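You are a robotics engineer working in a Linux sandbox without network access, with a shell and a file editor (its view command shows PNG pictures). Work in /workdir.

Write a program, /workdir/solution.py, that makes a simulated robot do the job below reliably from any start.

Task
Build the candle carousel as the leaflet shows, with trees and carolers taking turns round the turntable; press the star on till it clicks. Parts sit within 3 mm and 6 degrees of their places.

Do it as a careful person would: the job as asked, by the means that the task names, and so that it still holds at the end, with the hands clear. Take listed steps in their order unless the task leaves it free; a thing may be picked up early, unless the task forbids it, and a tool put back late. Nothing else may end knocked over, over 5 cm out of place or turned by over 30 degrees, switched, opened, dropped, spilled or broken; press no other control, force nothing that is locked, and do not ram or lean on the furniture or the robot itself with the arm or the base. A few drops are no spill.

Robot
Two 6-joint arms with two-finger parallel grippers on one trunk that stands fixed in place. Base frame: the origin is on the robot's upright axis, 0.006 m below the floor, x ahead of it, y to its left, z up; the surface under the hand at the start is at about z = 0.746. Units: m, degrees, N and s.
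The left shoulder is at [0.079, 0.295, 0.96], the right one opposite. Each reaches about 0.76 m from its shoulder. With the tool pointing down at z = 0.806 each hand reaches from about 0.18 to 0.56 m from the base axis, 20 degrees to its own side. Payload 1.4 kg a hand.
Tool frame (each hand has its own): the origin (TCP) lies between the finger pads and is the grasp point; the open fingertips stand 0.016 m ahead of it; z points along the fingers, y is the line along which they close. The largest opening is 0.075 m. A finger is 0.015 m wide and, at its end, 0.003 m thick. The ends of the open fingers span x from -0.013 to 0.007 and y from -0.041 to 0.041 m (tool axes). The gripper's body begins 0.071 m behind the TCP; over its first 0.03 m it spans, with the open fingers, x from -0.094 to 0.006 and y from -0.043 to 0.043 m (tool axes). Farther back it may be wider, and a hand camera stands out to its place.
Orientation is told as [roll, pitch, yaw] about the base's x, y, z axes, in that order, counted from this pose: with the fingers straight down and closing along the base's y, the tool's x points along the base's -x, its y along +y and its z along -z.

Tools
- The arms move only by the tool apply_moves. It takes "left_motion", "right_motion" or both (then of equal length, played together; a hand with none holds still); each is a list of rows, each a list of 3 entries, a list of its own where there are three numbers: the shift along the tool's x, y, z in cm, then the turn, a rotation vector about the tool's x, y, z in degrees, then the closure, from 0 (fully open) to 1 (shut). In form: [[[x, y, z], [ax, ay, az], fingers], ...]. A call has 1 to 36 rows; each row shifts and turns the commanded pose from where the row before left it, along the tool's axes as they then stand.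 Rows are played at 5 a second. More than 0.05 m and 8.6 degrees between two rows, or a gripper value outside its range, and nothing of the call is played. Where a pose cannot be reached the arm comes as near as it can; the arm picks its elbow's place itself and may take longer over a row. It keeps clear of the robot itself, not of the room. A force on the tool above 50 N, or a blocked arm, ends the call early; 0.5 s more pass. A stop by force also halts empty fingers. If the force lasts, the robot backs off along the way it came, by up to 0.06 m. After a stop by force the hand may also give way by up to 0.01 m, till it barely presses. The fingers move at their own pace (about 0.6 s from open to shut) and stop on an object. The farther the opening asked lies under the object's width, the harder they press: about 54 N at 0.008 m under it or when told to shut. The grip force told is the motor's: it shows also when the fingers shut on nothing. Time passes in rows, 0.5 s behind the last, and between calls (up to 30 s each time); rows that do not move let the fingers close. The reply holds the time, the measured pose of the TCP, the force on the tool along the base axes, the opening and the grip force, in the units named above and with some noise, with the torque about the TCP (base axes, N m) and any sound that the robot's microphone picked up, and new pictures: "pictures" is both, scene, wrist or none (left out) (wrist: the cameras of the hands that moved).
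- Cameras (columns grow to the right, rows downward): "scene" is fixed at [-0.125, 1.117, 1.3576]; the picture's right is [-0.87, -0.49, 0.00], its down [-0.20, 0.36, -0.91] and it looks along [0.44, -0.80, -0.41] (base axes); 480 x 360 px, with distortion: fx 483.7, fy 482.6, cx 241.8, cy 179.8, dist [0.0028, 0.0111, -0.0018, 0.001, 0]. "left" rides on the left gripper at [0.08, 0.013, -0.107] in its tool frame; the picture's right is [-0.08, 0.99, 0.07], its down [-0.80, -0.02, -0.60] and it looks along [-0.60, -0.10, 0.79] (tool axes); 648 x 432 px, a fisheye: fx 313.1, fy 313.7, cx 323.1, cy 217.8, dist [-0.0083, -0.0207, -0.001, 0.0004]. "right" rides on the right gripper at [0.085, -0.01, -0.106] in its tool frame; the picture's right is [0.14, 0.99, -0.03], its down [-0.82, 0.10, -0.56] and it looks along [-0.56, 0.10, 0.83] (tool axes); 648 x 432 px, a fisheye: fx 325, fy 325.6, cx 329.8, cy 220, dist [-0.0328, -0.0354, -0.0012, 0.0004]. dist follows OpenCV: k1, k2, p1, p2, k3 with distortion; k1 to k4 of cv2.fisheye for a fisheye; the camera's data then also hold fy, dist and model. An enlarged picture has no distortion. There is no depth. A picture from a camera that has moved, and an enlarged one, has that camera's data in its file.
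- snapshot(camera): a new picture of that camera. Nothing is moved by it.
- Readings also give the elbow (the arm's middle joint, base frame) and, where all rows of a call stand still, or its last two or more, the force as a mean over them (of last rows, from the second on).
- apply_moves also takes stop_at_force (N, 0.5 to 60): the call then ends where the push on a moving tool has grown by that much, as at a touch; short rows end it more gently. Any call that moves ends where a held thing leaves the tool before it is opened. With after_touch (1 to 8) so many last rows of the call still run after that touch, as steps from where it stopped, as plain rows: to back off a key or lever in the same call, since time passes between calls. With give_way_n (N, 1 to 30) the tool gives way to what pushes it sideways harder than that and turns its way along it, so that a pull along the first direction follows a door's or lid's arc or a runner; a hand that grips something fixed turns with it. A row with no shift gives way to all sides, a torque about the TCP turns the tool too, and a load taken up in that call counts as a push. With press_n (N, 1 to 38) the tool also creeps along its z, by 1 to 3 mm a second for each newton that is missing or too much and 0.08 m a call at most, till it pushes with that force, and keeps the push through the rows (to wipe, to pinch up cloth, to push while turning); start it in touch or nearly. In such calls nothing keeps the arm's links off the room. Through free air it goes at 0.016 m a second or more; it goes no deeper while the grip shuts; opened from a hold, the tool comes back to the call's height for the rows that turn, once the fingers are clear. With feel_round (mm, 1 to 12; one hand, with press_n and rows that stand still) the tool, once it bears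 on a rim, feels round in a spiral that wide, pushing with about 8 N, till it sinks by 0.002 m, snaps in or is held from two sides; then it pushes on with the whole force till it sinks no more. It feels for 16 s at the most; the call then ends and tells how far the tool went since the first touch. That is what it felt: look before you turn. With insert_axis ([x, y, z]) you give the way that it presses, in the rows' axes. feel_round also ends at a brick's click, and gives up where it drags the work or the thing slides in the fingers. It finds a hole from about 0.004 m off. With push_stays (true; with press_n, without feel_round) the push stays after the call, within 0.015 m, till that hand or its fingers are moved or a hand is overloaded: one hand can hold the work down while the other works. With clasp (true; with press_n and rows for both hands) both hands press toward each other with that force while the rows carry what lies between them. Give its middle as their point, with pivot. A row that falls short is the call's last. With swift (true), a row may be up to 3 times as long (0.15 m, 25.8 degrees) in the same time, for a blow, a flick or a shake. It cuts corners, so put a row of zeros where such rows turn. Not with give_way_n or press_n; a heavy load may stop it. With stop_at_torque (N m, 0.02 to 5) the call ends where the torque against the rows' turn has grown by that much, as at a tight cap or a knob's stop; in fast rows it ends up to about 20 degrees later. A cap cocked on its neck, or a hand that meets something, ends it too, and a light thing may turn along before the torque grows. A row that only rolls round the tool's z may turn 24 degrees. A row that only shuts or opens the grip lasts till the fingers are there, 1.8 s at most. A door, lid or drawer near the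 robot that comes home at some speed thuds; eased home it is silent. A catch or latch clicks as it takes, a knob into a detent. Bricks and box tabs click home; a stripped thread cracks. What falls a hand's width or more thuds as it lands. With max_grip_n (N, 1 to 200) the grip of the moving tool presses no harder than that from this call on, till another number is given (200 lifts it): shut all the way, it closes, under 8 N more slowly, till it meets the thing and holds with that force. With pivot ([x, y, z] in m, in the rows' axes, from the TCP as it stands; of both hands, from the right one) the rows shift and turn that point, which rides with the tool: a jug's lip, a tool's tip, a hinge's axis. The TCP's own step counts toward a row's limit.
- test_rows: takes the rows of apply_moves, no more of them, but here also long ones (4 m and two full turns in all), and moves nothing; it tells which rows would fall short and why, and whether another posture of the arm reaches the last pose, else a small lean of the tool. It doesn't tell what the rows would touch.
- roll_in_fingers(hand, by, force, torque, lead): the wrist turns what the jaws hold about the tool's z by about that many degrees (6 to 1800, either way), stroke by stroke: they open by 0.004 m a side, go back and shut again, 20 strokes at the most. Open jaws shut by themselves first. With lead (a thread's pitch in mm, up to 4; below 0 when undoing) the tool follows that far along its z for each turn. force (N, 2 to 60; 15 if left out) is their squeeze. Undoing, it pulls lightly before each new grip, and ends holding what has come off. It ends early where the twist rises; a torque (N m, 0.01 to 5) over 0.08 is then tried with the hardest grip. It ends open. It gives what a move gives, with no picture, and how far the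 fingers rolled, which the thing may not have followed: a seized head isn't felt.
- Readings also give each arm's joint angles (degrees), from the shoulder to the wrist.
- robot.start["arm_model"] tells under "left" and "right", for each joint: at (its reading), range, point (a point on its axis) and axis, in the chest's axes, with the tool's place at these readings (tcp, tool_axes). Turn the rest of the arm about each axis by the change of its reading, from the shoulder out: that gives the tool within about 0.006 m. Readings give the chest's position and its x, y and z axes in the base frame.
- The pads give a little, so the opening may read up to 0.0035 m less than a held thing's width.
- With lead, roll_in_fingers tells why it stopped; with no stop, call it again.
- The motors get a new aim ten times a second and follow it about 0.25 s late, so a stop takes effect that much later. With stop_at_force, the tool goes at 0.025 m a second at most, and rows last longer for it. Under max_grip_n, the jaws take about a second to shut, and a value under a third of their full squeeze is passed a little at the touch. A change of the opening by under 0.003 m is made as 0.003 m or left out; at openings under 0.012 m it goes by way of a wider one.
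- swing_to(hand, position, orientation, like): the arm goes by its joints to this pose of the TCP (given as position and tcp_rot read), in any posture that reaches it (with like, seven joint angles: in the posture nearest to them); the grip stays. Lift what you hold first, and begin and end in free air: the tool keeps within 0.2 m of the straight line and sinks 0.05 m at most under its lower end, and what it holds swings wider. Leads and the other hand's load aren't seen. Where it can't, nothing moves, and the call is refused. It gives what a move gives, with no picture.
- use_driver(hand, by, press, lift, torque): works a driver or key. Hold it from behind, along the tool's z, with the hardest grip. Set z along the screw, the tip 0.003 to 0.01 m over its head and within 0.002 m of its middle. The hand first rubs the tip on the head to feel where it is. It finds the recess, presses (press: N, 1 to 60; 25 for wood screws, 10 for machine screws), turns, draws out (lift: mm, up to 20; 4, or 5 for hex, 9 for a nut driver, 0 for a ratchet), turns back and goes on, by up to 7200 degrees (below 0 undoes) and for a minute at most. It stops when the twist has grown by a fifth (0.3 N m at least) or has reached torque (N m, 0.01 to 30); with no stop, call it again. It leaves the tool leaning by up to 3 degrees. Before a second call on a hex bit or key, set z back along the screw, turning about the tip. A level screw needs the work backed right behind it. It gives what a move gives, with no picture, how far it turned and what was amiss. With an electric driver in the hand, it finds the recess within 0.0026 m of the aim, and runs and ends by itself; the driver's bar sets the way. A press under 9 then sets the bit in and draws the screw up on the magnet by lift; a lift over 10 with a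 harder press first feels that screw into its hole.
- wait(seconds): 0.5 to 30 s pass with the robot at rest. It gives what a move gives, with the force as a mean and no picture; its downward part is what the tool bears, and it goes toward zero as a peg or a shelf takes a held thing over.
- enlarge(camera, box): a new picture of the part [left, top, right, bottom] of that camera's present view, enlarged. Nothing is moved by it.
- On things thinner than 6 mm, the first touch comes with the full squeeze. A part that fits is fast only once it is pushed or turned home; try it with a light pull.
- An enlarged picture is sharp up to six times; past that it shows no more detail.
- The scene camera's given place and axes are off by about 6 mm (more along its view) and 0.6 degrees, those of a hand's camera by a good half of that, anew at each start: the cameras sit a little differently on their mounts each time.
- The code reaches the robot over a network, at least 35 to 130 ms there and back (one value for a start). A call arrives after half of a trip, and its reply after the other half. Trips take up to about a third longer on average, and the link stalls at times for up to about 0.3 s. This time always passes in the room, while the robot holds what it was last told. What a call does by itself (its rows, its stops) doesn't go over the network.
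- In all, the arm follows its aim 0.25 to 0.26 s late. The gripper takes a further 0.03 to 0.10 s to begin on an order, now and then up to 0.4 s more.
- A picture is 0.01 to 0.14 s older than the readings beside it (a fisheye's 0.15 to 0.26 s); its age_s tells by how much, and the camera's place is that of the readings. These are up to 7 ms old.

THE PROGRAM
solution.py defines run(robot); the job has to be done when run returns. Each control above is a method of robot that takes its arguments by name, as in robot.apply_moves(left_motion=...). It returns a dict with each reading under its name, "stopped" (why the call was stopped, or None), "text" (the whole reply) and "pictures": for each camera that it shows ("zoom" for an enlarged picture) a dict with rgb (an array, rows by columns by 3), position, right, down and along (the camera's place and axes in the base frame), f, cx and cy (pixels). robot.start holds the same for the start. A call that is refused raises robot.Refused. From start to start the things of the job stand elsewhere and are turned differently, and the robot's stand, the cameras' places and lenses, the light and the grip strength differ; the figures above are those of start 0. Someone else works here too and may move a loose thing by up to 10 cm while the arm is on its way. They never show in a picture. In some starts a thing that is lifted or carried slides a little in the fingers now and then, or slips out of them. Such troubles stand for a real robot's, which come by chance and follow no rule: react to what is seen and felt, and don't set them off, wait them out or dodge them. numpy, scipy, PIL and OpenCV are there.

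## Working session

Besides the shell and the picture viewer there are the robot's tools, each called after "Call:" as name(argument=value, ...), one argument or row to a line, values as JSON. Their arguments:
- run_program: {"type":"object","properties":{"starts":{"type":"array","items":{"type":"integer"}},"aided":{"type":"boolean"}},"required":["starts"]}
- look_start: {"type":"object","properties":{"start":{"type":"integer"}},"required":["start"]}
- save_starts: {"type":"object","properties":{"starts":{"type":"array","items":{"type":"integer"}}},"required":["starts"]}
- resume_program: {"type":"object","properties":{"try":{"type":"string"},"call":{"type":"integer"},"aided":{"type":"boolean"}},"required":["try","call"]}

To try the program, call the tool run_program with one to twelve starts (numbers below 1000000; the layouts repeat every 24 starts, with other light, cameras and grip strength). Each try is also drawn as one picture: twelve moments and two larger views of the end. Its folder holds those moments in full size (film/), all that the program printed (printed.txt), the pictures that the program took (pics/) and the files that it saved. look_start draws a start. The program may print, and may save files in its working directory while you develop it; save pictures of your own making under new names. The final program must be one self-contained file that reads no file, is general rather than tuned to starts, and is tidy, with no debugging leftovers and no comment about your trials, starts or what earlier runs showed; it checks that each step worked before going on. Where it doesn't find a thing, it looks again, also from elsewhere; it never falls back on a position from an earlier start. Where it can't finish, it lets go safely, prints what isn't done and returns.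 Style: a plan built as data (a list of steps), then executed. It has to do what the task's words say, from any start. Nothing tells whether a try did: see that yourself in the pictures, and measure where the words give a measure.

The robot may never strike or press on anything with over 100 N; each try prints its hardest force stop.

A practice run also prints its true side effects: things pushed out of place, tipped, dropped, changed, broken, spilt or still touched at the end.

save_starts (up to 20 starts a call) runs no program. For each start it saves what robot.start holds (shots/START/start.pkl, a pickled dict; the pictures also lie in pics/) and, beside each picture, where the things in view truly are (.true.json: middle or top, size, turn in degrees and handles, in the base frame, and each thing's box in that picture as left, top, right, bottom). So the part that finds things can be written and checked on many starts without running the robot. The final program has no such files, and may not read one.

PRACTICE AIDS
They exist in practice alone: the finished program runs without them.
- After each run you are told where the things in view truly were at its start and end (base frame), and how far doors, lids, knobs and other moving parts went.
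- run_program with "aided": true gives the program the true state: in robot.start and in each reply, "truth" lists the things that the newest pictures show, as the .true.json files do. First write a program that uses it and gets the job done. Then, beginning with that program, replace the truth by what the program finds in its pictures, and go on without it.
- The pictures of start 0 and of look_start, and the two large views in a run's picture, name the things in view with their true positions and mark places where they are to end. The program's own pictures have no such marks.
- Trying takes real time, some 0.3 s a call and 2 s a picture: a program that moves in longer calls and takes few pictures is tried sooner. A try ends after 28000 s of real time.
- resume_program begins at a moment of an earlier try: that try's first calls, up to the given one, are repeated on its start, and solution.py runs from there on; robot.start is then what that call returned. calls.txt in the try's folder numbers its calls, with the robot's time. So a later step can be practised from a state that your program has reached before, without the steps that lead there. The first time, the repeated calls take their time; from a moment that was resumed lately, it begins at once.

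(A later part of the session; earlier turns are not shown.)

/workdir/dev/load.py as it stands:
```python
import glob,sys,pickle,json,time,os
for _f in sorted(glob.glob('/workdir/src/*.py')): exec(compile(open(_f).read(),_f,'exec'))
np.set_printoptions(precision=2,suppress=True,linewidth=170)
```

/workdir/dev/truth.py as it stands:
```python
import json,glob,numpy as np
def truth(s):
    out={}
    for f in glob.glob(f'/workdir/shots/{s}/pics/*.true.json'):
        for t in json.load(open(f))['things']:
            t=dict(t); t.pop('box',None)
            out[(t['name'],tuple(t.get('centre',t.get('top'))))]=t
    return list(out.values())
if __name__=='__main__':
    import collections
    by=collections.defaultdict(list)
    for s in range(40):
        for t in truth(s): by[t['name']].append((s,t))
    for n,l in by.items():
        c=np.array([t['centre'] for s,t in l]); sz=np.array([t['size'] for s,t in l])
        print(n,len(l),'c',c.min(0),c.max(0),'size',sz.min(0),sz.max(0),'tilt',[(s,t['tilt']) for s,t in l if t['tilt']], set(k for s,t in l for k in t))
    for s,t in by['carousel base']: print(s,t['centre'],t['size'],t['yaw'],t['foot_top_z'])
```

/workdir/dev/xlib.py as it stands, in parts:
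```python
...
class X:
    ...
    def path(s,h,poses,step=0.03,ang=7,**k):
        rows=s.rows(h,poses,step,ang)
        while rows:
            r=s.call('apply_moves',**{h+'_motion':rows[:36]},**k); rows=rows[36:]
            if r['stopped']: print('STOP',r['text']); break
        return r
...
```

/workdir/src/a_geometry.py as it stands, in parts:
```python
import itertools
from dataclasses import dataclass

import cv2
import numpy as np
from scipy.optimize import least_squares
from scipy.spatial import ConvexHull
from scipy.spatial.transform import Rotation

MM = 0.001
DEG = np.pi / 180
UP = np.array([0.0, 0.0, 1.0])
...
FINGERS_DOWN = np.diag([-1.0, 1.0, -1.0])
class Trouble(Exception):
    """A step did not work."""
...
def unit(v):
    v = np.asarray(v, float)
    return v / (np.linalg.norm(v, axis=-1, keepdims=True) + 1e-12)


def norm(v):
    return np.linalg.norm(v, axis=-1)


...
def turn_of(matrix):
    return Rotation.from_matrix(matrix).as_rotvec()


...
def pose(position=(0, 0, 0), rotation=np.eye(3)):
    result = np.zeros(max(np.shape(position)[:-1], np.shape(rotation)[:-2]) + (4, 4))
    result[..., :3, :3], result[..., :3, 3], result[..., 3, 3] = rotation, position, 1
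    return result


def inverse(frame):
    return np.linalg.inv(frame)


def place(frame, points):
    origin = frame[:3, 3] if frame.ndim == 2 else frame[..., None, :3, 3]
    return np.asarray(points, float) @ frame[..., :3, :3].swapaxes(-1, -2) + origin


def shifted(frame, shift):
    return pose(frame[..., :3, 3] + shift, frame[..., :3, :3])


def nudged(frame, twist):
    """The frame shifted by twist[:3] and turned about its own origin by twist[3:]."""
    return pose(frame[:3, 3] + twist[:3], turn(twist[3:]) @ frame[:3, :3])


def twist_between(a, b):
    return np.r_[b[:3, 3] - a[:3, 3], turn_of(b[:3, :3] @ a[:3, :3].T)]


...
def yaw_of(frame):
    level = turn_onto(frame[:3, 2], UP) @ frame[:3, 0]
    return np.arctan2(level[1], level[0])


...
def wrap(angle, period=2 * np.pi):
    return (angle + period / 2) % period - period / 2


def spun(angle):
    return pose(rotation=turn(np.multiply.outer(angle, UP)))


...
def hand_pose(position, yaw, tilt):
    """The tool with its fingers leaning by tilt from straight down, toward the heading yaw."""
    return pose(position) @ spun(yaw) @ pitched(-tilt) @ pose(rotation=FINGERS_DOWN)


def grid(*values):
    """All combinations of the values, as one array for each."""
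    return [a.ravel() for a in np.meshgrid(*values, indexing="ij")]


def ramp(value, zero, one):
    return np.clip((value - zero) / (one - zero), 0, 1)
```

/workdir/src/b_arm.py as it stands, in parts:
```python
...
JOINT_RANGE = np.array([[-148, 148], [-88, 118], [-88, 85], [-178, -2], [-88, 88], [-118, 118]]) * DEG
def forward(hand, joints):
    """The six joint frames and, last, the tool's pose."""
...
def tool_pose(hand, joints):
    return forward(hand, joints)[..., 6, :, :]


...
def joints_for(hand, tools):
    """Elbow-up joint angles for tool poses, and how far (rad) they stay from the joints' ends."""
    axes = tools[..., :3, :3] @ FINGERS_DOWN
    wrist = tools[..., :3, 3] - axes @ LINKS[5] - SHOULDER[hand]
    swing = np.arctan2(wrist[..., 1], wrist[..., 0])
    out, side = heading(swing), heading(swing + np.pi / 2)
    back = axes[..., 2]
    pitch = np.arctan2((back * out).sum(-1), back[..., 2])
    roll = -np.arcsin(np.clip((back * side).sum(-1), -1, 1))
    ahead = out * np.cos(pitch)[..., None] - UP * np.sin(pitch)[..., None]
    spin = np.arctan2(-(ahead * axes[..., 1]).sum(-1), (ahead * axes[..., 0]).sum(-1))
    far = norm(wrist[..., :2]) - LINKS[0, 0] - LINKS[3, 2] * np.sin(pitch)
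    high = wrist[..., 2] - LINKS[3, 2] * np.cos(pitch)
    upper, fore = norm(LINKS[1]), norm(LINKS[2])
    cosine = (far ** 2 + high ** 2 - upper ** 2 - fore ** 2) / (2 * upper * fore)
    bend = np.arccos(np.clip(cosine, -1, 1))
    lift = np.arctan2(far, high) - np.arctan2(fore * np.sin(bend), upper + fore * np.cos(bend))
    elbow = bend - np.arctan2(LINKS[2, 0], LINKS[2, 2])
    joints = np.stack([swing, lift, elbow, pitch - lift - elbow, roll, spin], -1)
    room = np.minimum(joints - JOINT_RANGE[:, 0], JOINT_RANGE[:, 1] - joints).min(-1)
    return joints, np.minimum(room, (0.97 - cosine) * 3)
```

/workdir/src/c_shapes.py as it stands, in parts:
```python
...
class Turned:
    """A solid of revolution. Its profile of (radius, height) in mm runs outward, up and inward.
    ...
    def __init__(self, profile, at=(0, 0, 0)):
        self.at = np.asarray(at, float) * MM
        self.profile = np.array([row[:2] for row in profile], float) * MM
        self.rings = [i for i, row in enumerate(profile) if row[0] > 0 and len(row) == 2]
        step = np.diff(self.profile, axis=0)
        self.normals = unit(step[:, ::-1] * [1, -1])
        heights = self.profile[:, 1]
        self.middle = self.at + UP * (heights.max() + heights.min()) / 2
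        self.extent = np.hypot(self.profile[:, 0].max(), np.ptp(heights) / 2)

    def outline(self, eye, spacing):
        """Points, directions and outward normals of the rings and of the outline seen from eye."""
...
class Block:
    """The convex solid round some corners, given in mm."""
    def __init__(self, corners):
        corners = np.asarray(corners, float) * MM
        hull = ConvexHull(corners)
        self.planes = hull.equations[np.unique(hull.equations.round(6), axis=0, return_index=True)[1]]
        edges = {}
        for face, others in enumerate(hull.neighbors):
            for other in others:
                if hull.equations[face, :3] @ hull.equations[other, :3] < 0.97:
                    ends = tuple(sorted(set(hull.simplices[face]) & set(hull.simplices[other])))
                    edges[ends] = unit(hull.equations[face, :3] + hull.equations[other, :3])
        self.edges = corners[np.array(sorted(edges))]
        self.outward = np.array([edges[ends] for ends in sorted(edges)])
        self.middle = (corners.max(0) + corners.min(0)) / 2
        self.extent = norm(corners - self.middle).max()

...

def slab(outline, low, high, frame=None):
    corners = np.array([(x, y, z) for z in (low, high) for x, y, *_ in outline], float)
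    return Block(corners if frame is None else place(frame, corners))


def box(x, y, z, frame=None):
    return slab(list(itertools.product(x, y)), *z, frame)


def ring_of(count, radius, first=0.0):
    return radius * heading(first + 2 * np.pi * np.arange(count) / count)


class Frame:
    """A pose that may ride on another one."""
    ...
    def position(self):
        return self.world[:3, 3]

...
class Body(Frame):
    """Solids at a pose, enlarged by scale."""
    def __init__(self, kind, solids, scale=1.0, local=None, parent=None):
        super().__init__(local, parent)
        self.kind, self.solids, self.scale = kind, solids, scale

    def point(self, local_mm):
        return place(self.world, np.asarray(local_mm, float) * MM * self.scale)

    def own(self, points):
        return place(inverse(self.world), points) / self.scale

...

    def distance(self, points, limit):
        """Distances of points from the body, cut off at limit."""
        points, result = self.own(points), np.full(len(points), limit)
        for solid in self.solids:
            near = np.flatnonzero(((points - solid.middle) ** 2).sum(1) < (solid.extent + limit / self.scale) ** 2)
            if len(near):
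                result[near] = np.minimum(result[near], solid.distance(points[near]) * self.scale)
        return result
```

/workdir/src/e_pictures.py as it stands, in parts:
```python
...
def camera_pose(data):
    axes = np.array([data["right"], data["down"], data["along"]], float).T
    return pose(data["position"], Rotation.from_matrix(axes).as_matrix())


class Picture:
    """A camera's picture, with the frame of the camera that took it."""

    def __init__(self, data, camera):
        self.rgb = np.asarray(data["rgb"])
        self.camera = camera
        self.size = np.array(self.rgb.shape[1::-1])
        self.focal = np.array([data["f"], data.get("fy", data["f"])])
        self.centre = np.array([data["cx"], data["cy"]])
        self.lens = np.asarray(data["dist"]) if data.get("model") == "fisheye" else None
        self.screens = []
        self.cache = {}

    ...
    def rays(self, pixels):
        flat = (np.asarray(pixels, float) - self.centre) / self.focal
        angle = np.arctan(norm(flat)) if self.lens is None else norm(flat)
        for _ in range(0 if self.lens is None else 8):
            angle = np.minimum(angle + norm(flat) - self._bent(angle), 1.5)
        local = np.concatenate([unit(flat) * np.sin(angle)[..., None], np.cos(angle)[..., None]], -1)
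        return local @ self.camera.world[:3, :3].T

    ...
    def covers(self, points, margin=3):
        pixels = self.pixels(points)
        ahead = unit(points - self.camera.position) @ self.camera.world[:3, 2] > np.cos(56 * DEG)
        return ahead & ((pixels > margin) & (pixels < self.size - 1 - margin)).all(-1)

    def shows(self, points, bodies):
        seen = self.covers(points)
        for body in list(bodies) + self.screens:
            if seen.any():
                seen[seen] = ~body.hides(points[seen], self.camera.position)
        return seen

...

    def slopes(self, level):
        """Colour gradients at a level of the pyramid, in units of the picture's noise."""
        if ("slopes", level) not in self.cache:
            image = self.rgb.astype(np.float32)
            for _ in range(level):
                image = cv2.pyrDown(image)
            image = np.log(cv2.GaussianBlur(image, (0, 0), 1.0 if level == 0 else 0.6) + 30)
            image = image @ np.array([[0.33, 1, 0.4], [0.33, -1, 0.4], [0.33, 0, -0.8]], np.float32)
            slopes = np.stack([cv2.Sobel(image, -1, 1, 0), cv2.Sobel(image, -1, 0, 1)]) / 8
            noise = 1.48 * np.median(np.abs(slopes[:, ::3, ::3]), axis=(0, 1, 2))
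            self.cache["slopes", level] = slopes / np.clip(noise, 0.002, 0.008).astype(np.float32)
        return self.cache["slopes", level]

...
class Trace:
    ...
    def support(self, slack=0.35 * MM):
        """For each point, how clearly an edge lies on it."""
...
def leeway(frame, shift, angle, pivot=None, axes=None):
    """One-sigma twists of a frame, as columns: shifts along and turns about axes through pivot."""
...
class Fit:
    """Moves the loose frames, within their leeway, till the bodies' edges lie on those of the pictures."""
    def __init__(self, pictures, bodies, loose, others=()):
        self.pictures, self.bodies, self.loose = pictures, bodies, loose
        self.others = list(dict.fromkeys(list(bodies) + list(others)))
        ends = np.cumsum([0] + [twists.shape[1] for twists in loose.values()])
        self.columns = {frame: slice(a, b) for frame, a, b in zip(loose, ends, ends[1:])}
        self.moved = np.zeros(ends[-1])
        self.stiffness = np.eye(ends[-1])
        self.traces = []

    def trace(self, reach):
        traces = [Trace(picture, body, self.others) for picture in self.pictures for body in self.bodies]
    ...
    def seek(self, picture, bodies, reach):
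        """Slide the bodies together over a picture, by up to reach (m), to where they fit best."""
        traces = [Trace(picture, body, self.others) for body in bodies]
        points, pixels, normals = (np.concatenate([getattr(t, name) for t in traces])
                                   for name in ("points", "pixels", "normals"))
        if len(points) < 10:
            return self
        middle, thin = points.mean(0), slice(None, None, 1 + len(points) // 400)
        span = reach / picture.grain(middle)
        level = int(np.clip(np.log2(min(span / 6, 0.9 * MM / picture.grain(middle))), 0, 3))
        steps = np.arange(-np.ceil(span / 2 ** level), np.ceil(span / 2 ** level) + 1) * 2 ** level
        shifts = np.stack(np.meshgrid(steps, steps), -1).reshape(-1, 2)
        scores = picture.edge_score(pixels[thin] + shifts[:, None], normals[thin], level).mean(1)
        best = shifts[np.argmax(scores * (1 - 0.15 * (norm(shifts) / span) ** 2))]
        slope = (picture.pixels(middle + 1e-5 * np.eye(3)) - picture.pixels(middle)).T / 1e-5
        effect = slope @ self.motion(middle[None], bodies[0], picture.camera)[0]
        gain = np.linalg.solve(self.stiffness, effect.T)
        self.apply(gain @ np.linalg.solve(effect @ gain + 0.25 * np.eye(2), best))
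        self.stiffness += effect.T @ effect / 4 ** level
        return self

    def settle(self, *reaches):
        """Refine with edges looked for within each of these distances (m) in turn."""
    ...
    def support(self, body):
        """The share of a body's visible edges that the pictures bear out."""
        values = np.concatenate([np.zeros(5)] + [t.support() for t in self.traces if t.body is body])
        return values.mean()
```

View /tmp/m.png

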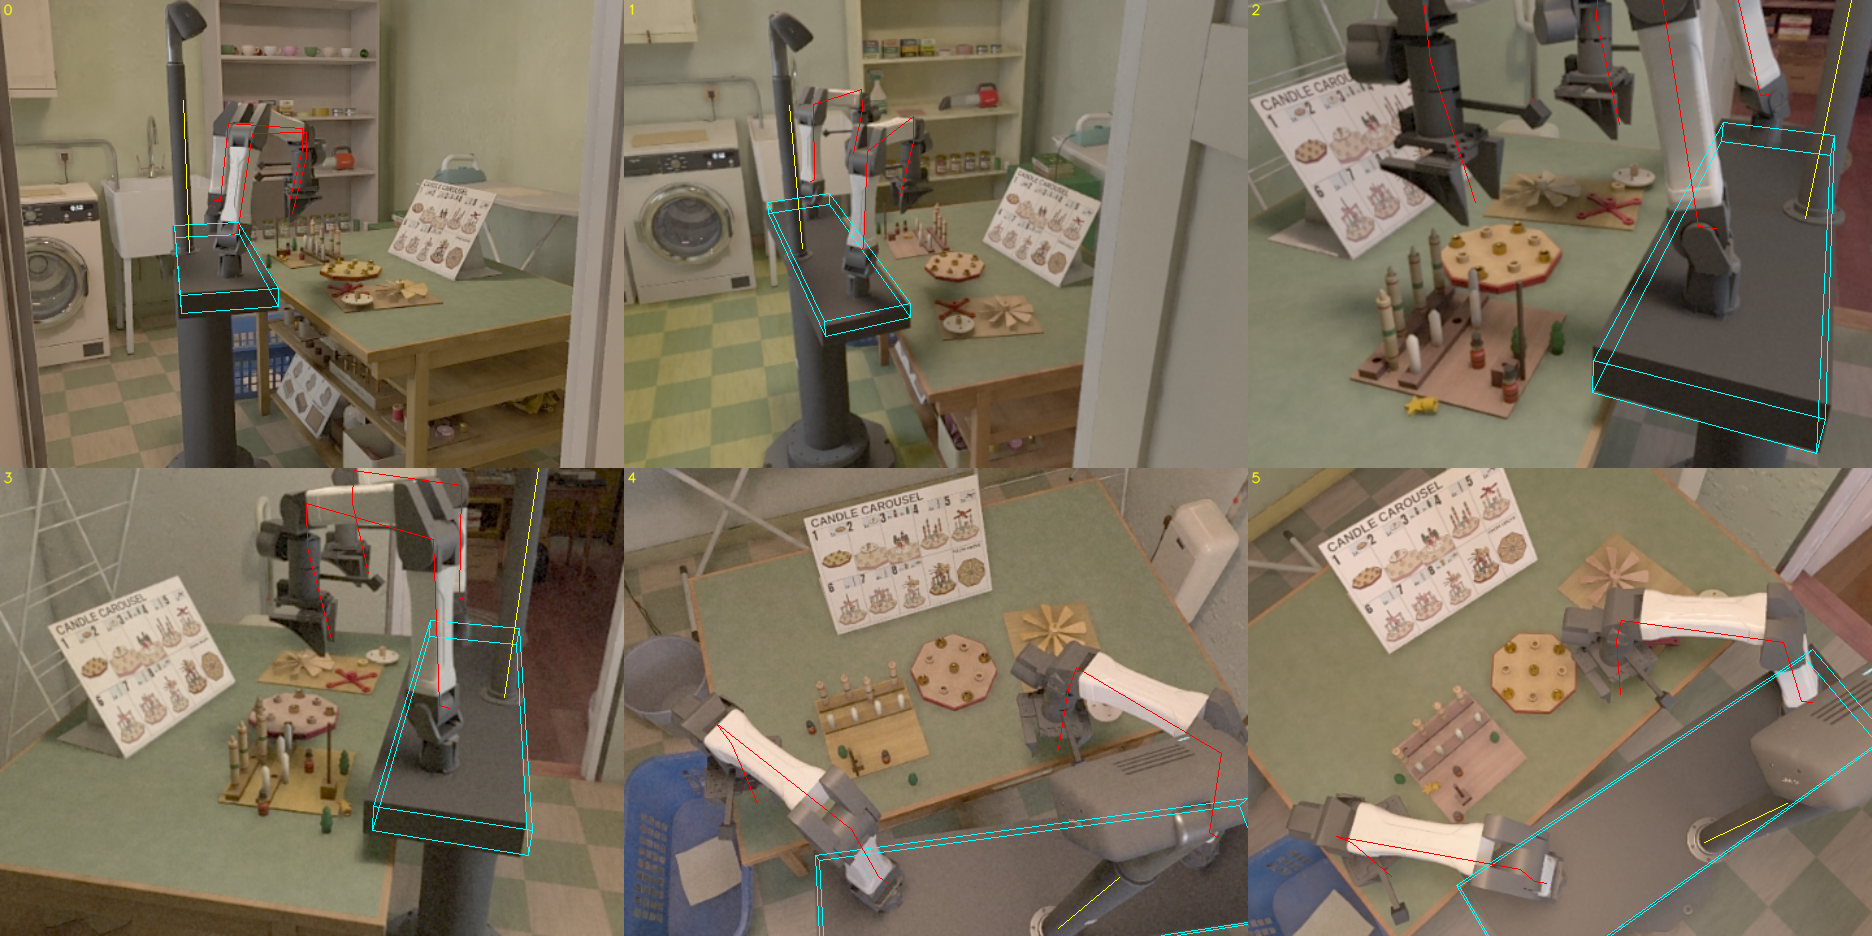

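```bash
cd /workdir && cat >> src/c_shapes.py <<'E'
E
python - <<'E'
s=open('/workdir/src/c_shapes.py').read()
s=s.replace('''def slab(''','''class Balls:
    """Balls that stand for something bulky; centres and radii in m."""

    def __init__(self, centres, radii):
        self.centres, self.radii = centres, radii
        self.corners = np.r_[centres - radii[:, None], centres + radii[:, None]]
        self.middle = centres.mean(0)
        self.extent = (norm(centres - self.middle) + radii).max()

    def hides(self, points, eye):
        way = self.centres - eye
        along = np.clip(unit(points - eye) @ way.T, 0, norm(points - eye)[:, None])
        beside = (way ** 2).sum(1) - 2 * along * (unit(points - eye) @ way.T) + along ** 2
        return (beside < self.radii ** 2).any(1)

    def distance(self, points):
        return (cdist(points, self.centres) - self.radii).min(1)


def slab(''')
s=s.replace('''        self.extent = np.hypot(self.profile[:, 0].max(), np.ptp(heights) / 2)
''','''        self.extent = np.hypot(self.profile[:, 0].max(), np.ptp(heights) / 2)
        self.corners = self.at + np.concatenate([ring_of(16, radius) + UP * z for radius, z in self.profile])
''')
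s=s.replace('''        corners = np.asarray(corners, float) * MM
        hull''','''        self.corners = corners = np.asarray(corners, float) * MM
        hull''')
s=s.replace('''        self.kind, self.solids, self.scale = kind, solids, scale
''','''        self.kind, self.solids, self.scale = kind, solids, scale
        self.corners = np.concatenate([solid.corners for solid in solids])
''')
a=s.index('    def distance(self, points, limit)')
s=s[:a]+'''    def distance(self, points, limits):
        """Distances of points from the body, cut off at their limits."""
        points, result = self.own(points), limits.copy()
        for solid in self.solids:
            near = np.flatnonzero(((points - solid.middle) ** 2).sum(1) < (solid.extent + result / self.scale) ** 2)
            if len(near):
                result[near] = np.minimum(result[near], solid.distance(points[near]) * self.scale)
        return result

    def bounds(self):
        corners = place(self.world, self.corners * self.scale)
        return corners.min(0), corners.max(0)
'''
open('/workdir/src/c_shapes.py','w').write(s)
s=open('/workdir/src/a_geometry.py').read()
s=s.replace("import itertools\nfrom dataclasses import dataclass\n","import itertools\nfrom dataclasses import dataclass\nfrom functools import lru_cache\n").replace("from scipy.spatial import ConvexHull\n","from scipy.sparse.csgraph import dijkstra\nfrom scipy.spatial import ConvexHull\nfrom scipy.spatial.distance import cdist\n")
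open('/workdir/src/a_geometry.py','w').write(s)
E
cat > src/f_arms.py <<'E'


# ---------------------------------------------------------------- the arms

WIDEST = 0.075
FINGER = np.array([[16, -5.3, 0, 3], [-8.2, -26.8, 0.6, 6.7], [-55, -66, 3.6, 25.7], [-66, -96, 3.6, 28]])
HAND_BALLS = np.array([(x, y, -80, 17) for x in (-4, -24, -44, -64, -84) for y in (-33, -11, 11, 33)]
                      + [(-44, 0, z, 36) for z in (-105, -135, -165, -195)]
                      + [(x, 0, -115, 13) for x in (0, 15, 30, 45, 60)]) * MM
LINK_BALLS = {0: [(0, 0, -60, 50), (10, 0, 0, 55)],
              1: [(0, 0, 55, 45), (0, 0, 110, 42), (0, 0, 160, 42), (0, 0, 210, 45), (0, 0, 264, 55)],
              2: [(x, 0, 60, 45) for x in (45, 95, 145, 195, 245)],
              3: [(40, 0, -20, 40), (68, 0, -74, 48)]}
SHELF = Body(None, [box((-80, 160), (-432, 432), (798, 862))])
STIFFNESS = np.array([80, 80, 80, 10, 10, 10])
FRICTION = np.array([0.2, 0.3, 0.3, 0.3, 0.25, 0.25]) * DEG
USUAL_ERRORS = np.array([0, 0, 0, 0, 0, 0, 0.9, 0.25]) * DEG
ERROR_SPREAD = np.array([0.5, 0.6, 0.8, 2.2, 2, 1.5, 0.4, 0.15]) * DEG


@lru_cache(64)
def finger_solids(opening_mm):
    """The fingers' three pieces each; the rows of FINGER are z, rear x, inner y and outer y."""
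    return [Block([(x, side * (opening_mm / 2 + y), z) for z, rear, *faces in rows for x in (rear, 6.5) for y in faces])
            for rows in zip(FINGER, FINGER[1:]) for side in (-1, 1)]


@lru_cache(64)
def finger_balls(opening_mm):
    balls = []
    for z in (13.5, 8, 2, -5, -13, -22, -33, -46, -62):
        rear, inner, outer = (np.interp(-z, -FINGER[:, 0], column) for column in FINGER.T[1:])
        radius = (outer - inner) / 2 + 0.8
        for x in np.linspace(rear + 0.7 * radius, 6.5 - 0.7 * radius, int((6.5 - rear) / (radius + 5)) + 1):
            balls += [(x, side * (opening_mm + inner + outer) / 2, z, radius) for side in (-1, 1)]
    return np.array(balls) * MM


class Arm:
    """One arm: its readings, its commands, and where its tool truly is.

    Joint angles are true ones unless they are called the motors'.
    """

    def __init__(self, robot, hand):
        self.robot, self.hand = robot, hand
        self.errors, self.drift = USUAL_ERRORS.copy(), np.zeros(6)
        self.held, self.heard = None, ""
        self.read(robot.start)
        self.aim, self.asked_opening = self.motors, self.opening
        self.mount = inverse(tool_pose(hand, self.motors)) @ camera_pose(robot.start["pictures"][hand])

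    def slack(self, motors):
        """What the true joint angles have over the motors': offsets and the wrist's droop."""
        result = np.zeros_like(motors) + self.errors[:6] + self.drift
        result[..., 3] -= self.errors[6] * np.sin(motors[..., 1:4].sum(-1))
        result[..., 4] -= self.errors[7] * np.tanh(motors[..., 4] / 0.15)
        return result

    def read(self, reply):
        axes = Rotation.from_euler("xyz", reply[f"{self.hand}_tcp_rot"], degrees=True).as_matrix() @ FINGERS_DOWN
        self.motors = joints_for(self.hand, pose(reply[f"{self.hand}_position"], axes))[0]
        self.opening = reply[f"{self.hand}_opening"]
        self.force = np.array(reply[f"{self.hand}_contact_force"])
        self.refresh()

    def refresh(self):
        self.joints = self.motors + self.slack(self.motors)
        self.tool = Frame(tool_pose(self.hand, self.joints))
        if self.held:
            self.held.parent = self.tool

    def trust_tool(self):
        """Take the tool's frame, as a fit has left it, to be true."""
        self.drift += joints_for(self.hand, self.tool.world)[0] - self.joints
        self.joints = self.motors + self.slack(self.motors)

    def solve(self, tools):
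        """Joint angles for tool poses, and the room (rad) that is left to the end of the arm's range."""
        joints, stretch = joints_for(self.hand, tools)
        motors = joints - self.slack(joints)
        room = np.minimum(motors - JOINT_RANGE[:, 0], JOINT_RANGE[:, 1] - motors).min(-1)
        return joints, np.minimum(room, stretch)

    def hand_balls(self, opening):
        camera = np.r_[place(self.mount, [0, 0, -0.012]), 0.026]
        return np.r_[finger_balls(round(opening / MM)), HAND_BALLS, [camera]]

    def balls(self, joints, opening, links=(2, 3)):
        """Centres and radii of balls round the hand and these links."""
        frames = forward(self.hand, joints)
        sets = [(6, self.hand_balls(opening))] + [(k, np.array(LINK_BALLS[k]) * MM) for k in links]
        centres = np.concatenate([place(frames[..., k, :, :], balls[:, :3]) for k, balls in sets], -2)
        return centres, np.concatenate([balls[:, 3] for _, balls in sets])

    def bulk(self, joints=None, opening=None):
        joints = self.joints if joints is None else joints
        return Body(None, [Balls(*self.balls(joints, opening or self.opening, LINK_BALLS))])

    def gripper(self):
        solids = finger_solids(round(self.opening / MM, 1)) + [box((-98, 10), (-70, 70), (-100, -60))]
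        return Body(None, solids, parent=self.tool)

    def picture(self, points=None):
        """A picture from the hand's camera; with points, an enlarged one that just takes them in."""
        camera = Frame(self.mount, self.tool)
        if points is None:
            data = self.robot.snapshot(camera=self.hand)["pictures"][self.hand]
        else:
            whole = Picture(self.robot.start["pictures"][self.hand], camera)
            pixels = whole.pixels(points)
            side = int(np.clip(np.ptp(pixels, axis=0).max(), 108, 400))
            corner = np.clip((pixels.max(0) + pixels.min(0) - side) / 2, 0, whole.size - 1 - side).astype(int)
            window = [*corner.tolist(), *(corner + side).tolist()]
            data = self.robot.enlarge(camera=self.hand, box=window)["pictures"]["zoom"]
        return Picture(data, camera, [self.gripper(), SHELF])

    def play(self, aims, **options):
        """Send the motors to these joint angles, one row each."""
        tools = tool_pose(self.hand, np.r_[[self.aim], aims])
        closure = float(np.clip(1 - self.asked_opening / WIDEST, 0, 1))
        rows = [[(100 * step[:3, 3]).tolist(), (turn_of(step[:3, :3]) / DEG).tolist(), closure]
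                for step in inverse(tools[:-1]) @ tools[1:]]
        for first in range(0, len(rows), 36):
            reply = self.robot.apply_moves(**{f"{self.hand}_motion": rows[first:first + 36]}, **options)
            self.read(reply)
            self.heard += reply["text"]
            self.aim = self.motors if reply["stopped"] else aims[:first + 36][-1]
            if reply["stopped"]:
                raise Trouble(f"the {self.hand} arm was stopped: {reply['stopped']}")

    def follow(self, *legs, speed=0.22, rest=0):
        """Go along legs of motor angles, each begun and ended gently."""
        aims = [self.aim]
        for leg in legs:
            corners = np.r_[aims[-1:], np.atleast_2d(leg)]
            fine = np.concatenate([np.linspace(a, b, 12) for a, b in zip(corners, corners[1:])])
            tools = tool_pose(self.hand, fine)
            steps = inverse(tools[:-1]) @ tools[1:]
            rows = np.maximum(norm(steps[:, :3, 3]), 0.31 * norm(turn_of(steps[:, :3, :3]))) / (speed / 5)
            rows = np.r_[0, np.cumsum(rows + 1e-9)]
            shares = np.r_[0.45, np.ones(int(np.ceil(max(rows[-1] - 0.9, 0)))), 0.45]
            marks = np.cumsum(shares) * rows[-1] / shares.sum()
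            aims += list(np.stack([np.interp(marks, rows, column) for column in fine.T], 1))
        self.play(np.array(aims[1:] + aims[-1:] * rest))

    def motors_for(self, joints):
        return joints - self.slack(joints - self.slack(joints))

    def go(self, *stations, speed=0.22, rest=1):
        self.follow(*self.motors_for(np.array(stations)), speed=speed, rest=rest)

    def set_fingers(self, opening, **options):
        self.asked_opening = opening
        self.play(self.aim[None], **options)
E
python - <<'E'
s=open('/workdir/src/b_arm.py').read()
a=s.index("    joints = np.stack([swing")
s=s[:a]+"    return np.stack([swing, lift, elbow, pitch - lift - elbow, roll, spin], -1), (0.95 - cosine) * 2\n"
s=s.replace("and how far (rad) they stay from the joints' ends.","and a measure of how far the arm stays from full stretch.")
open('/workdir/src/b_arm.py','w').write(s)
s=open('/workdir/src/e_pictures.py').read()
s=s.replace("def __init__(self, data, camera):","def __init__(self, data, camera, screens=()):").replace("self.screens = []","self.screens = list(screens)")
s=s.replace('''    def slopes(self, level):''','''    def colours(self):
        """For each named colour, how much of it each pixel has; "free" marks those that no screen covers."""
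        if "colours" not in self.cache:
            red, green, blue = cv2.split(np.log(cv2.GaussianBlur(self.rgb.astype(np.float32), (0, 0), 1.0) + 6))
            warmth, yellow, light = red - green, green - blue, red - cv2.blur(red, (61, 61))
            pixels = np.stack(grid(np.arange(4, self.size[1], 8), np.arange(4, self.size[0], 8))[::-1], 1)
            free = self.shows(self.camera.position + 0.25 * self.rays(pixels), []).reshape(self.size[::-1] // 8)
            self.cache["colours"] = {
                "wood": ramp(warmth, 0.15, 0.45), "red": ramp(warmth, 0.45, 1.0), "green": ramp(warmth, 0.2, -0.25),
                "yellow": ramp(yellow, 0.6, 1.5) * ramp(warmth, 0.1, 0.3) * ramp(warmth, 1.2, 0.9),
                "white": ramp(blue - cv2.blur(blue, (121, 121)), -0.2, 0.9) * ramp(warmth + yellow, 1.2, 0.7),
                "dark": ramp(light, 0.3, -0.7) * ramp(warmth, -0.2, 0) * ramp(warmth, 1.0, 0.7),
                "free": cv2.resize(cv2.erode(free.astype(np.float32), None), tuple(self.size))}
        return self.cache["colours"]

    def sample(self, colour, points):
        """How much of a colour the points show, and whether they are in sight."""
        columns, rows = np.moveaxis(np.clip(np.rint(self.pixels(points)), 0, self.size - 1).astype(int), -1, 0)
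        seen = self.colours()["free"][rows, columns] * (columns % (self.size[0] - 1) > 0) * (rows % (self.size[1] - 1) > 0)
        return self.colours()[colour][rows, columns] * seen, seen

    def slopes(self, level):''')
open('/workdir/src/e_pictures.py','w').write(s)
E
cat > dev/harness.py <<'E'
"""Recording and replaying of robot calls."""
import pickle,glob,time,os,numpy as np,cv2
def strip(r):
    r=dict(r); r['pictures']={c:{k:v for k,v in d.items() if k!='rgb'} for c,d in r['pictures'].items()}; return r
class Recorder:
    def __init__(s,robot):
        s._r=robot; s.start=robot.start; s.Refused=robot.Refused; s._f=open('rec.pkl','wb'); s.n=0; s.t=0; s.last=robot.start; s.truth=robot.start.get('truth'); s._put('start',{},robot.start)
    def _put(s,n,k,r): pickle.dump((n,k,r if isinstance(r,str) else strip(r),time.time(),time.process_time()),s._f); s._f.flush()
    def __getattr__(s,name):
        def f(**k):
            s.n+=1
            try: r=getattr(s._r,name)(**k)
            except s.Refused as e: s._put(name,k,str(e)); raise
            s._put(name,k,r)
            if 'left_position' in r: s.last=r; s.t=r['time']
            return r
        return f
def read_log(run):
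    d=glob.glob(f'/workdir/runs/{run}*')[0]; out=[]
    with open(d+'/rec.pkl','rb') as f:
        while True:
            try: out.append(pickle.load(f))
            except (EOFError,pickle.UnpicklingError): break
    files={}
    for p in sorted(glob.glob(d+'/pics/*.png'),key=lambda p:int(os.path.basename(p).split('_')[0])): files.setdefault(os.path.basename(p)[:-4].split('_')[1],[]).append(p)
    for n,k,r,*_ in out:
        if not isinstance(r,str):
            for c,pic in r['pictures'].items(): pic['file']=files[c].pop(0) if files.get(c) else None
    return out
class End(BaseException): pass
class Replay:
    class Refused(Exception): pass
    def __init__(s,run,until=None):
        s.log=read_log(run); s.n=0; s.t=0; s.start=s.last=s._load(s.log[0][2]); s.until=until or len(s.log)-1; s.truth=s.start.get('truth')
    def _load(s,r):
        r=dict(r); r['pictures']={c:dict(d,rgb=cv2.imread(d['file'])[...,::-1].copy()) for c,d in r['pictures'].items()}; return r
    def __getattr__(s,name):
        def f(**k):
            if s.n>=s.until: raise End()
            s.n+=1; n,kk,r,*_=s.log[s.n]
            if n!=name: print('DIVERGED at',s.n,n,name); raise End()
            if isinstance(r,str): raise s.Refused(r)
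            if 'left_position' in r: s.last=r; s.t=r['time']
            return s._load(r)
        return f
E
```

```text
(no output)
```

```bash
cd /workdir && cat > src/d_kit.py <<'E'


# ---------------------------------------------------------------- the kit (mm, at its nominal size)

@dataclass
class Mark:
    """A colour that shows at some spots of a part and not at others.

    A spot is x, y and z in the part, a step toward the eye and a step aside.
    """
    colour: str
    inside: np.ndarray
    outside: np.ndarray


def band(colour, radius, *heights):
    return Mark(colour, np.array([(0, 0, z, 0.9 * radius, 0) for z in heights]),
                np.array([(0, 0, z, 0, side * (radius + 4)) for z in heights for side in (-1, 1)]))


def patch(colour, inside, outside):
    return Mark(colour, *(np.pad(np.asarray(spots, float), ((0, 0), (0, 2))) for spots in (inside, outside)))


@dataclass(eq=False)
class Kind:
    name: str
    solids: list
    marks: list
    period: float = 0.0


def octagon(width, height=0.0):
    return ring_of(8, width / np.cos(22.5 * DEG), 22.5 * DEG) + UP * height


SOCKETS, CUPS = ring_of(4, 68, 45 * DEG), ring_of(4, 85)
BASE = Kind(
    "base",
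    [slab(octagon(103.25), 0.4, 14.3), slab(octagon(100), 14.3, 17),
     Turned([(12.83, 17), (12.83, 30.3), (6.77, 30.3), (5.44, 28.8), (5.44, 17, 0)])]
    + [Turned([(11.47, 17), (11.47, 31.4), (7.64, 31.4), (6.29, 29.9), (6.29, 17, 0)], at) for at in SOCKETS]
    + [Turned([(15.9, 17, 0), (15.9, 17.8), (10.39, 17.8), (10.39, 31.5), (8.36, 31.5), (7.48, 30), (7.48, 17, 0)], at)
       for at in CUPS],
    [patch("wood", np.r_[ring_of(4, 35), ring_of(8, 75)] + 17 * UP, ring_of(16, 128)),
     patch("red", np.r_[ring_of(12, 102), ring_of(12, 108, 0.26)] + 8 * UP, ring_of(6, 50) + 17 * UP)],
    period=90 * DEG)
E
cat > src/g_finding.py <<'E'


# ---------------------------------------------------------------- finding things

def paint_score(pictures, marks, poses, scale):
    """How well the pictures show a part's colours at each of these poses."""
    result = np.zeros(len(poses))
    for mark in marks:
        for sign, spots in ((1, mark.inside * MM * scale), (-1, mark.outside * MM * scale)):
            amount, seen = 0, 0.15 * len(spots)
            for picture in pictures:
                side = unit(np.cross(poses[:, :3, 2], picture.camera.position - poses[:, :3, 3]))
                steps = np.stack([np.cross(side, poses[:, :3, 2]), side], 1)
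                values, weights = picture.sample(mark.colour, place(poses, spots[:, :3]) + spots[:, 3:] @ steps)
                amount, seen = amount + values.sum(1), seen + weights.sum(1)
            result += sign * amount / seen
    return result / len(marks)


def peaks(points, scores, apart, count):
    """Indices of the best scores whose points keep apart from each other."""
    scores, found = scores.copy(), []
    while len(found) < count and len(scores) and scores.max() > -np.inf:
        found.append(int(scores.argmax()))
        scores[norm(points - points[found[-1]]) < apart] = -np.inf
    return found


def spot_base(picture, base):
    """Put the base where a picture of a roughly known camera shows it; gives the share of its edges seen."""
    x, y, z = grid(np.arange(0.25, 0.75, 0.008), np.arange(-0.35, 0.35, 0.008), base.position[2:])
    spots = np.c_[x, y, z]
    best = (0.0, base.world)
    for k in peaks(spots, paint_score([picture], BASE.marks, pose(spots), base.scale), 0.06, 3):
        trials = []
        for yaw in np.arange(0, 90, 9) * DEG:
            base.world = pose(spots[k]) @ spun(yaw)
            fit = Fit([picture], [base], {base: leeway(base, (0.02, 0.02, 0), 0)}).seek(picture, [base], 20 * MM)
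            trials.append((fit.score, base.world))
        for _, base.world in sorted(trials, key=lambda trial: -trial[0])[:3]:
            fit = Fit([picture], [base], {base: leeway(base, 12 * MM, 3 * DEG)})
            fit.settle(8 * MM, 6 * MM, 4 * MM, 3 * MM, 2 * MM, 2 * MM)
            best = max(best, (fit.support(base), base.world), key=lambda trial: trial[0])
        if best[0] > 0.55:
            break
    base.world = best[1]
    return best[0]
E
python - <<'E'
s=open('/workdir/src/e_pictures.py').read()
s=s.replace("        self.traces = []\n\n","        self.traces, self.score = [], 0.0\n\n").replace("        slope = (picture.pixels(middle + 1e-5","        self.score = scores.max()\n        slope = (picture.pixels(middle + 1e-5")
open('/workdir/src/e_pictures.py','w').write(s)
E
cd dev; cat > t_base.py <<'E'
from viz import *
from truth import truth
class R: pass
for s in range(40):
    r=R(); r.start=pickle.load(open(f'/workdir/shots/{s}/start.pkl','rb')); T=[t for t in truth(s) if 'base' in t['name']][0]; out=f'{s:2d}'
    for h in HANDS:
        a=Arm(r,h); p=Picture(r.start['pictures'][h],Frame(a.mount,a.tool),[a.gripper(),SHELF]); b=Body(BASE,BASE.solids,1,pose([0,0,.74])); t=time.time()
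        su=spot_base(p,b); out+=f' | {su:.2f} {norm(b.position[:2]-T["centre"][:2])/MM:4.0f} {wrap(yaw_of(b.world)-T["yaw"]*DEG,np.pi/2)/DEG:4.0f} {time.time()-t:.1f}s'
    print(out,end='\n' if s%2 else '     ')
E
python t_base.py
```

```text
 0 | 0.59   19    2 0.4s | 0.67   26   -0 0.4s      1 | 0.32   24    1 0.7s | 0.61   26   -1 0.4s
 2 | 0.63   30    2 0.4s | 0.62   24    2 0.4s      3 | 0.57   16   -1 0.3s | 0.59   30    4 0.3s
 4 | 0.40   19   -2 0.6s | 0.42    9   -3 0.8s      5 | 0.56   17   -1 0.4s | 0.57   30    0 0.4s
 6 | 0.49   40   -1 0.7s | 0.69   40   -4 0.4s      7 | 0.58   30    3 0.4s | 0.61   43   -5 0.3s
 8 | 0.52    3   -1 0.8s | 0.63   24    3 0.3s      9 | 0.44   52   -0 0.7s | 0.61   33    2 0.3s
10 | 0.55   16   -3 0.6s | 0.57   26   -1 0.3s     11 | 0.50   37    3 0.7s | 0.71    8    0 0.4s
12 | 0.53    7   -0 0.9s | 0.48   21   -0 0.9s     13 | 0.56   43   -0 0.3s | 0.59   29   -0 0.5s
14 | 0.55   58    3 0.3s | 0.56   29    3 0.3s     15 | 0.26   59    2 0.7s | 0.66   34   -1 0.4s
16 | 0.45   59   -3 0.8s | 0.61   30   -0 0.3s     17 | 0.56   12    1 0.4s | 0.50   35    2 0.8s
18 | 0.40   39   -3 0.7s | 0.53   11   -3 0.8s     19 | 0.34  208  -35 0.7s | 0.47   22    1 0.9s
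20 | 0.57   24   -0 0.4s | 0.64   11   -3 0.4s     21 | 0.51   66    5 0.8s | 0.63    6   -1 0.4s
22 | 0.56    8   -1 0.4s | 0.63    8   -0 0.4s     23 | 0.56   39    0 0.3s | 0.60   26    1 0.4s
24 | 0.54   12    1 0.8s | 0.64   22   -1 0.4s     25 | 0.37   27    2 0.7s | 0.18  294   45 0.8s
26 | 0.53   25    2 0.9s | 0.62   22    2 0.4s     27 | 0.66   16   -1 0.4s | 0.64   25    4 0.4s
28 | 0.21  268   39 0.8s | 0.41   12   -4 0.8s     29 | 0.37   20   -0 0.9s | 0.63   33    0 0.4s
30 | 0.53   43   -1 0.7s | 0.45   46   -4 0.8s     31 | 0.47   27    3 0.9s | 0.54   38   -4 0.9s
32 | 0.68   10   -1 0.4s | 0.58   17    3 0.4s     33 | 0.40   36    0 0.8s | 0.53   41    2 0.9s
34 | 0.59   18   -2 0.3s | 0.55   15   -1 0.8s     35 | 0.56   33    2 0.3s | 0.63    5    0 0.4s
36 | 0.37    3   -2 0.7s | 0.68   24    0 0.5s     37 | 0.55   46    0 0.4s | 0.53   31    0 0.8s
38 | 0.40   21    1 0.7s | 0.56   22    3 0.4s     39 | 0.30  231   11 0.7s | 0.58   40   -1 0.4s
```

```bash
cd /workdir && cat > src/h_planning.py <<'E'


# ---------------------------------------------------------------- room to move

WIDE_BERTH = 0.04
TRAVEL_GAP = 0.018
JOINT_PACE = np.array([1.6, 1.4, 1.1, 1.1, 1.2, 1.3])


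def travel_time(a, b):
    return norm((a - b) * JOINT_PACE)


class Space:
    """What an arm has to keep clear of."""

    def __init__(self, arm, floor, bodies):
        self.arm, self.floor = arm, floor
        self.bodies = [(body, *body.bounds()) for body in bodies]

    def gaps(self, centres, radii, limit=WIDE_BERTH):
        """The least distance, up to limit, of each set of balls from the bodies."""
        x, y, z = points = np.ascontiguousarray(centres.reshape(-1, 3).T)
        radii = np.broadcast_to(radii, centres.shape[:-1]).ravel()
        free = np.minimum(radii + limit, z - self.floor)
        for body, low, high in self.bodies:
            near = np.flatnonzero((z - free < high[2]) & (y + free > low[1]) & (y - free < high[1]))
            near = near[(x[near] + free[near] > low[0]) & (x[near] - free[near] < high[0])]
            if len(near):
                free[near] = body.distance(points[:, near].T, free[near])
        return (free - radii).reshape(centres.shape[:-1]).min(-1)

    def clearance(self, joints, opening, limit=WIDE_BERTH, load=None):
        """The arm's least gap in each posture; load gives points of a held part in the tool's frame."""
        centres, radii = self.arm.balls(joints, opening)
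        if load is not None:
            centres = np.concatenate([centres, place(tool_pose(self.arm.hand, joints), load)], -2)
            radii = np.r_[radii, np.full(len(load), 2 * MM)]
        return np.minimum(self.gaps(centres, radii, limit), self.arm.own_gap(joints))

    def route(self, goal, opening, load=None):
        """Stations on a clear way from where the arm is to the goal."""
        ends = np.array([self.arm.joints, goal])
        end_gaps = self.clearance(ends, opening, TRAVEL_GAP, load)

        def clear(path):
            needed = (end_gaps - 2 * MM + 0.04 * travel_time(path[:, None], ends)).min(1)
            return self.clearance(path, opening, TRAVEL_GAP, load) >= np.minimum(needed, TRAVEL_GAP - MM)

        random = np.random.default_rng(0)
        shares = np.clip(random.uniform(-0.5, 1.5, (240, 1)) + random.normal(0, 0.25, (240, 6)), 0, 1)
        lift, bend = random.uniform(0, 0.7, 240), random.uniform(-1.2, 0.6, 240)
        nodes = ends[0] + shares * (goal - ends[0])
        nodes[:, 1:4] += lift[:, None] * np.c_[-np.ones(240), -bend, 1 + bend]
        nodes = nodes[self.arm.solve(tool_pose(self.arm.hand, nodes))[1] > 0]
        nodes = np.r_[ends, nodes[clear(nodes)]]
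        costs, checked = travel_time(nodes[:, None], nodes) + 0.3, set()
        for _ in range(150):
            before = dijkstra(costs, indices=0, return_predecessors=True)[1]
            stations = [1]
            while stations[0] > 0:
                stations.insert(0, before[stations[0]])
            if stations[0] < 0:
                break
            for a, b in sorted(set(zip(stations, stations[1:])) - checked):
                if not clear(np.linspace(nodes[a], nodes[b], int(35 * travel_time(nodes[a], nodes[b])) + 3)).all():
                    alike = np.outer(*(np.exp(-travel_time(nodes, nodes[k]) / 0.2) for k in (a, b)))
                    costs += 0.5 * alike
                    costs[a, b] = np.inf
                    break
                checked.add((a, b))
            else:
                return nodes[stations[1:]]
        raise Trouble(f"the {self.arm.hand} arm has no clear way")

    def viewpoints(self, target, distances):
        """Clear postures in which the camera has a target beside the fingers, and the camera's places."""
        yaw, tilt, distance = grid(np.arange(-180, 180, 15) * DEG, np.arange(-15, 61, 15) * DEG, distances)
        tools = hand_pose(target, yaw, tilt)
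        tools = tools @ pose(-place(self.arm.mount, np.outer(distance, unit([0, -0.3, 1]))))
        joints, room = self.arm.solve(tools)
        good = np.flatnonzero(room > 0.06)
        good = good[self.clearance(joints[good], WIDEST) > WIDE_BERTH - MM]
        return joints[good], (tools[good] @ self.arm.mount)[:, :3, 3]
E
python - <<'E'
s=open('/workdir/src/f_arms.py').read()
s=s.replace('''    def bulk(self''','''    def own_gap(self, joints):
        """How far the fingertips and the camera stay from the arm's own foot and upper arm."""
        frames = forward(self.hand, joints)
        tips = place(frames[..., 6, :, :], [self.mount[:3, 3], (0, 0.03, 0), (0, -0.03, 0)])
        gaps = []
        for k in (0, 1):
            balls = np.array(LINK_BALLS[k]) * MM
            centres = place(frames[..., k, :, :], balls[:, :3])
            gaps.append((norm(tips[..., None, :] - centres[..., None, :, :]) - balls[:, 3]).min((-1, -2)))
        return np.minimum(*gaps) - 0.03

    def bulk(self''')
open('/workdir/src/f_arms.py','w').write(s)
E
cat > src/i_bench.py <<'E'


# ---------------------------------------------------------------- getting to know the bench

class Bench:
    """The arms and all that is known about the things on the table."""

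    def __init__(self, robot):
        self.robot = robot
        self.arms = [Arm(robot, hand) for hand in HANDS]
        self.table, self.scale = 0.74, 1.0
        self.base = Body(BASE, BASE.solids, local=pose((0.48, 0, self.table)))
        self.things = []
        self.unknown = [Body(None, [box((0, 1000), (-800, 800), (700, 915))])]

    def other(self, arm):
        return self.arms[arm is self.arms[0]]

    def space(self, arm, without=(), alone=False):
        bodies = [thing for thing in self.things if thing not in without and thing is not arm.held]
        return Space(arm, self.table, bodies + self.unknown + [SHELF] + ([] if alone else [self.other(arm).bulk()]))

    def travel(self, arm, goal):
        arm.go(*self.space(arm).route(goal, max(arm.opening, arm.asked_opening)))

    def view_from_elsewhere(self, arm, target, distances, earlier):
        """Take the arm to a view of the target that differs from the earlier postures."""
        joints, eyes = self.space(arm).viewpoints(target, distances)
        if not len(joints):
            raise Trouble(f"the {arm.hand} arm has no place to look from")
        blocker, around = self.other(arm).bulk(), target + np.r_[ring_of(6, 0.08), [UP * 0]]
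        hidden = np.array([(blocker.hides(around, eye) | SHELF.hides(around, eye)).mean() for eye in eyes])
        novelty = np.minimum(travel_time(joints[:, None], np.array(earlier)).min(1), 2.2) if len(earlier) else 0
        steep = np.minimum(unit(eyes - target)[:, 2], 0.7)
        self.travel(arm, joints[np.argmax(novelty - 0.3 * travel_time(joints, arm.joints) - 4 * hidden + 5 * steep)])

    def find_mount(self, arm):
        """Find where the camera sits by the look of the fingers."""
        picture = arm.picture(place(arm.tool.world, np.array([(0, -50, 35), (0, 50, 35), (-25, 0, -15)]) * MM))
        fingers = Body(None, picture.screens[0].solids[:4], parent=arm.tool)
        picture.screens = []
        fit = Fit([picture], [fingers], {picture.camera: leeway(picture.camera, 3.5 * MM, 0.3 * DEG)})
        fit.seek(picture, [fingers], 9 * MM).settle(4 * MM, 3 * MM, 2 * MM, 1 * MM, 0.5 * MM)
        if fit.support(fingers) > 0.3:
            arm.mount = picture.camera.local
        return fit.support(fingers)

    def sight_base(self, arm, reach):
        """The base's pose in the camera's frame, as if of nominal size, or None."""
        base = Body(BASE, BASE.solids, self.scale, self.base.world)
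        picture = arm.picture(base.point(ring_of(8, 125) + 15 * UP))
        fit = Fit([picture], [base], {base: leeway(base, 10 * MM, 3 * DEG)}, [self.other(arm).bulk()])
        fit.seek(picture, [base], reach).settle(6 * MM, 4 * MM, 3 * MM, 2 * MM, MM, MM)
        if fit.support(base) > 0.45:
            seen = inverse(picture.camera.world) @ base.world
            return arm, arm.motors, pose(seen[:3, 3] / self.scale, seen[:3, :3])
        return None

    def calibrate(self, sightings, mounts):
        """Find the joints' errors, the kit's size and the base's place that explain the sightings."""
        def adopt(values):
            for arm, mount, own in zip(self.arms, mounts, values[5:].reshape(2, -1)):
                arm.errors = USUAL_ERRORS + own[:8] * ERROR_SPREAD
                arm.mount = nudged(pose(), own[8:] * np.repeat([0.6 * MM, 0.35 * DEG], 3)) @ mount
            self.scale = self.base.scale = 1 + 0.05 * values[4]
            self.table = 0.74 + 0.012 * values[2]
            self.base.world = pose((*values[:2], self.table)) @ spun(10 * values[3])

        def misfit(values):
            adopt(values)
            twists = []
            for arm, motors, seen in sightings:
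                camera = tool_pose(arm.hand, motors + arm.slack(motors)) @ arm.mount
                base = camera @ pose(seen[:3, 3] * self.scale, seen[:3, :3])
                twists += [(base[:3, 3] - self.base.position) / MM, base[:2, 2] / (0.25 * DEG),
                           [wrap(yaw_of(base) - 10 * values[3], BASE.period) / (0.25 * DEG)]]
            return np.concatenate(twists + [values])

        guess = np.r_[self.base.position[:2], 0, yaw_of(self.base.world) / 10, np.zeros(29)]
        result = least_squares(misfit, guess, method="lm", max_nfev=4 * 34)
        adopt(result.x)
        for arm in self.arms:
            arm.refresh()
        return result.fun

    def get_bearings(self):
        """Find the base, and learn from views of it where the hands and their cameras truly are."""
        for arm, side in zip(self.arms[::-1], (-1, 1)):
            arm.asked_opening = WIDEST
            self.travel(arm, arm.solve(hand_pose((0.35, side * 0.17, 1.0), -side * 40 * DEG, 20 * DEG))[0])
            self.find_mount(arm)
        mounts, sightings, postures = [arm.mount for arm in self.arms], [], {arm: [] for arm in self.arms}
        for attempt in range(8):
            for arm in self.arms:
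                count = sum(sighting[0] is arm for sighting in sightings)
                if count >= 4:
                    continue
                if attempt:
                    self.view_from_elsewhere(arm, self.base.position, (0.3, 0.36, 0.42), postures[arm])
                postures[arm].append(arm.joints)
                if not count:
                    base = Body(BASE, BASE.solids, self.scale, self.base.world)
                    if spot_base(arm.picture(), base) < 0.36:
                        continue
                    self.base.world = base.world
                sighting = self.sight_base(arm, 30 * MM)
                if sighting:
                    sightings.append(sighting)
                    self.calibrate(sightings, mounts)
        if len(sightings) < 7:
            raise Trouble("the base was not found")
        self.things.append(self.base)
E
cat > solution.py <<'E'
import sys; sys.path.insert(0,'/workdir/dev')
from load import *
from harness import Recorder
def run(robot):
    robot=Recorder(robot); B=Bench(robot)
    for a in B.arms:
        p=np.array(robot.start[a.hand+'_position'])+[0,0,.01]
        r=robot.swing_to(hand=a.hand,position=p.tolist(),orientation=[0,0,0]); a.read(r); a.aim=joints_for(a.hand,pose(p,FINGERS_DOWN))[0]; print(r['time'],(a.aim-a.motors)/DEG)
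    B.get_bearings(); print(robot.t,B.base.position*1000,B.scale,[a.errors/DEG for a in B.arms])
    R=spun(wrap(yaw_of(B.base.world),np.pi/2))
    for a,off,n in zip(B.arms,([-.09,.25,.03],[-.07,-.31,.01]),(3,2)):
        e=[]
        for k in range(n):
            B.view_from_elsewhere(a,B.base.position+place(R,off),(.3,.34),e); e.append(a.joints); a.picture()
    print(robot.t,robot.n)
    a=B.arms[1]; rng=np.random.default_rng(0)
    T=hand_pose([.42,-.1,.9],0.3,.25); q=a.solve(T)[0]; a.go(q)
    for mode in range(3):
        for k in range(8):
            m=a.motors_for(a.solve(shifted(T,rng.normal(0,.004,3)))[0])
            if mode==0: a.play(np.array([m,m]))
            elif mode==1: a.play(m+np.outer([1.3,-1.1,.9,-.75,.6,-.45,.3,-.15,0],np.array([1,1,-1,1,1,1])*.6*DEG))
            else: a.play(m+np.outer(np.repeat([1.,-.75,.55,-.4,.25,0],2),np.array([1,1,-1,1,1,1])*.6*DEG))
            print(mode,(a.aim-a.motors)/DEG,twist_between(tool_pose(a.hand,m),tool_pose(a.hand,a.motors))[:3]*1000)
E
```

```text
(no output)
```

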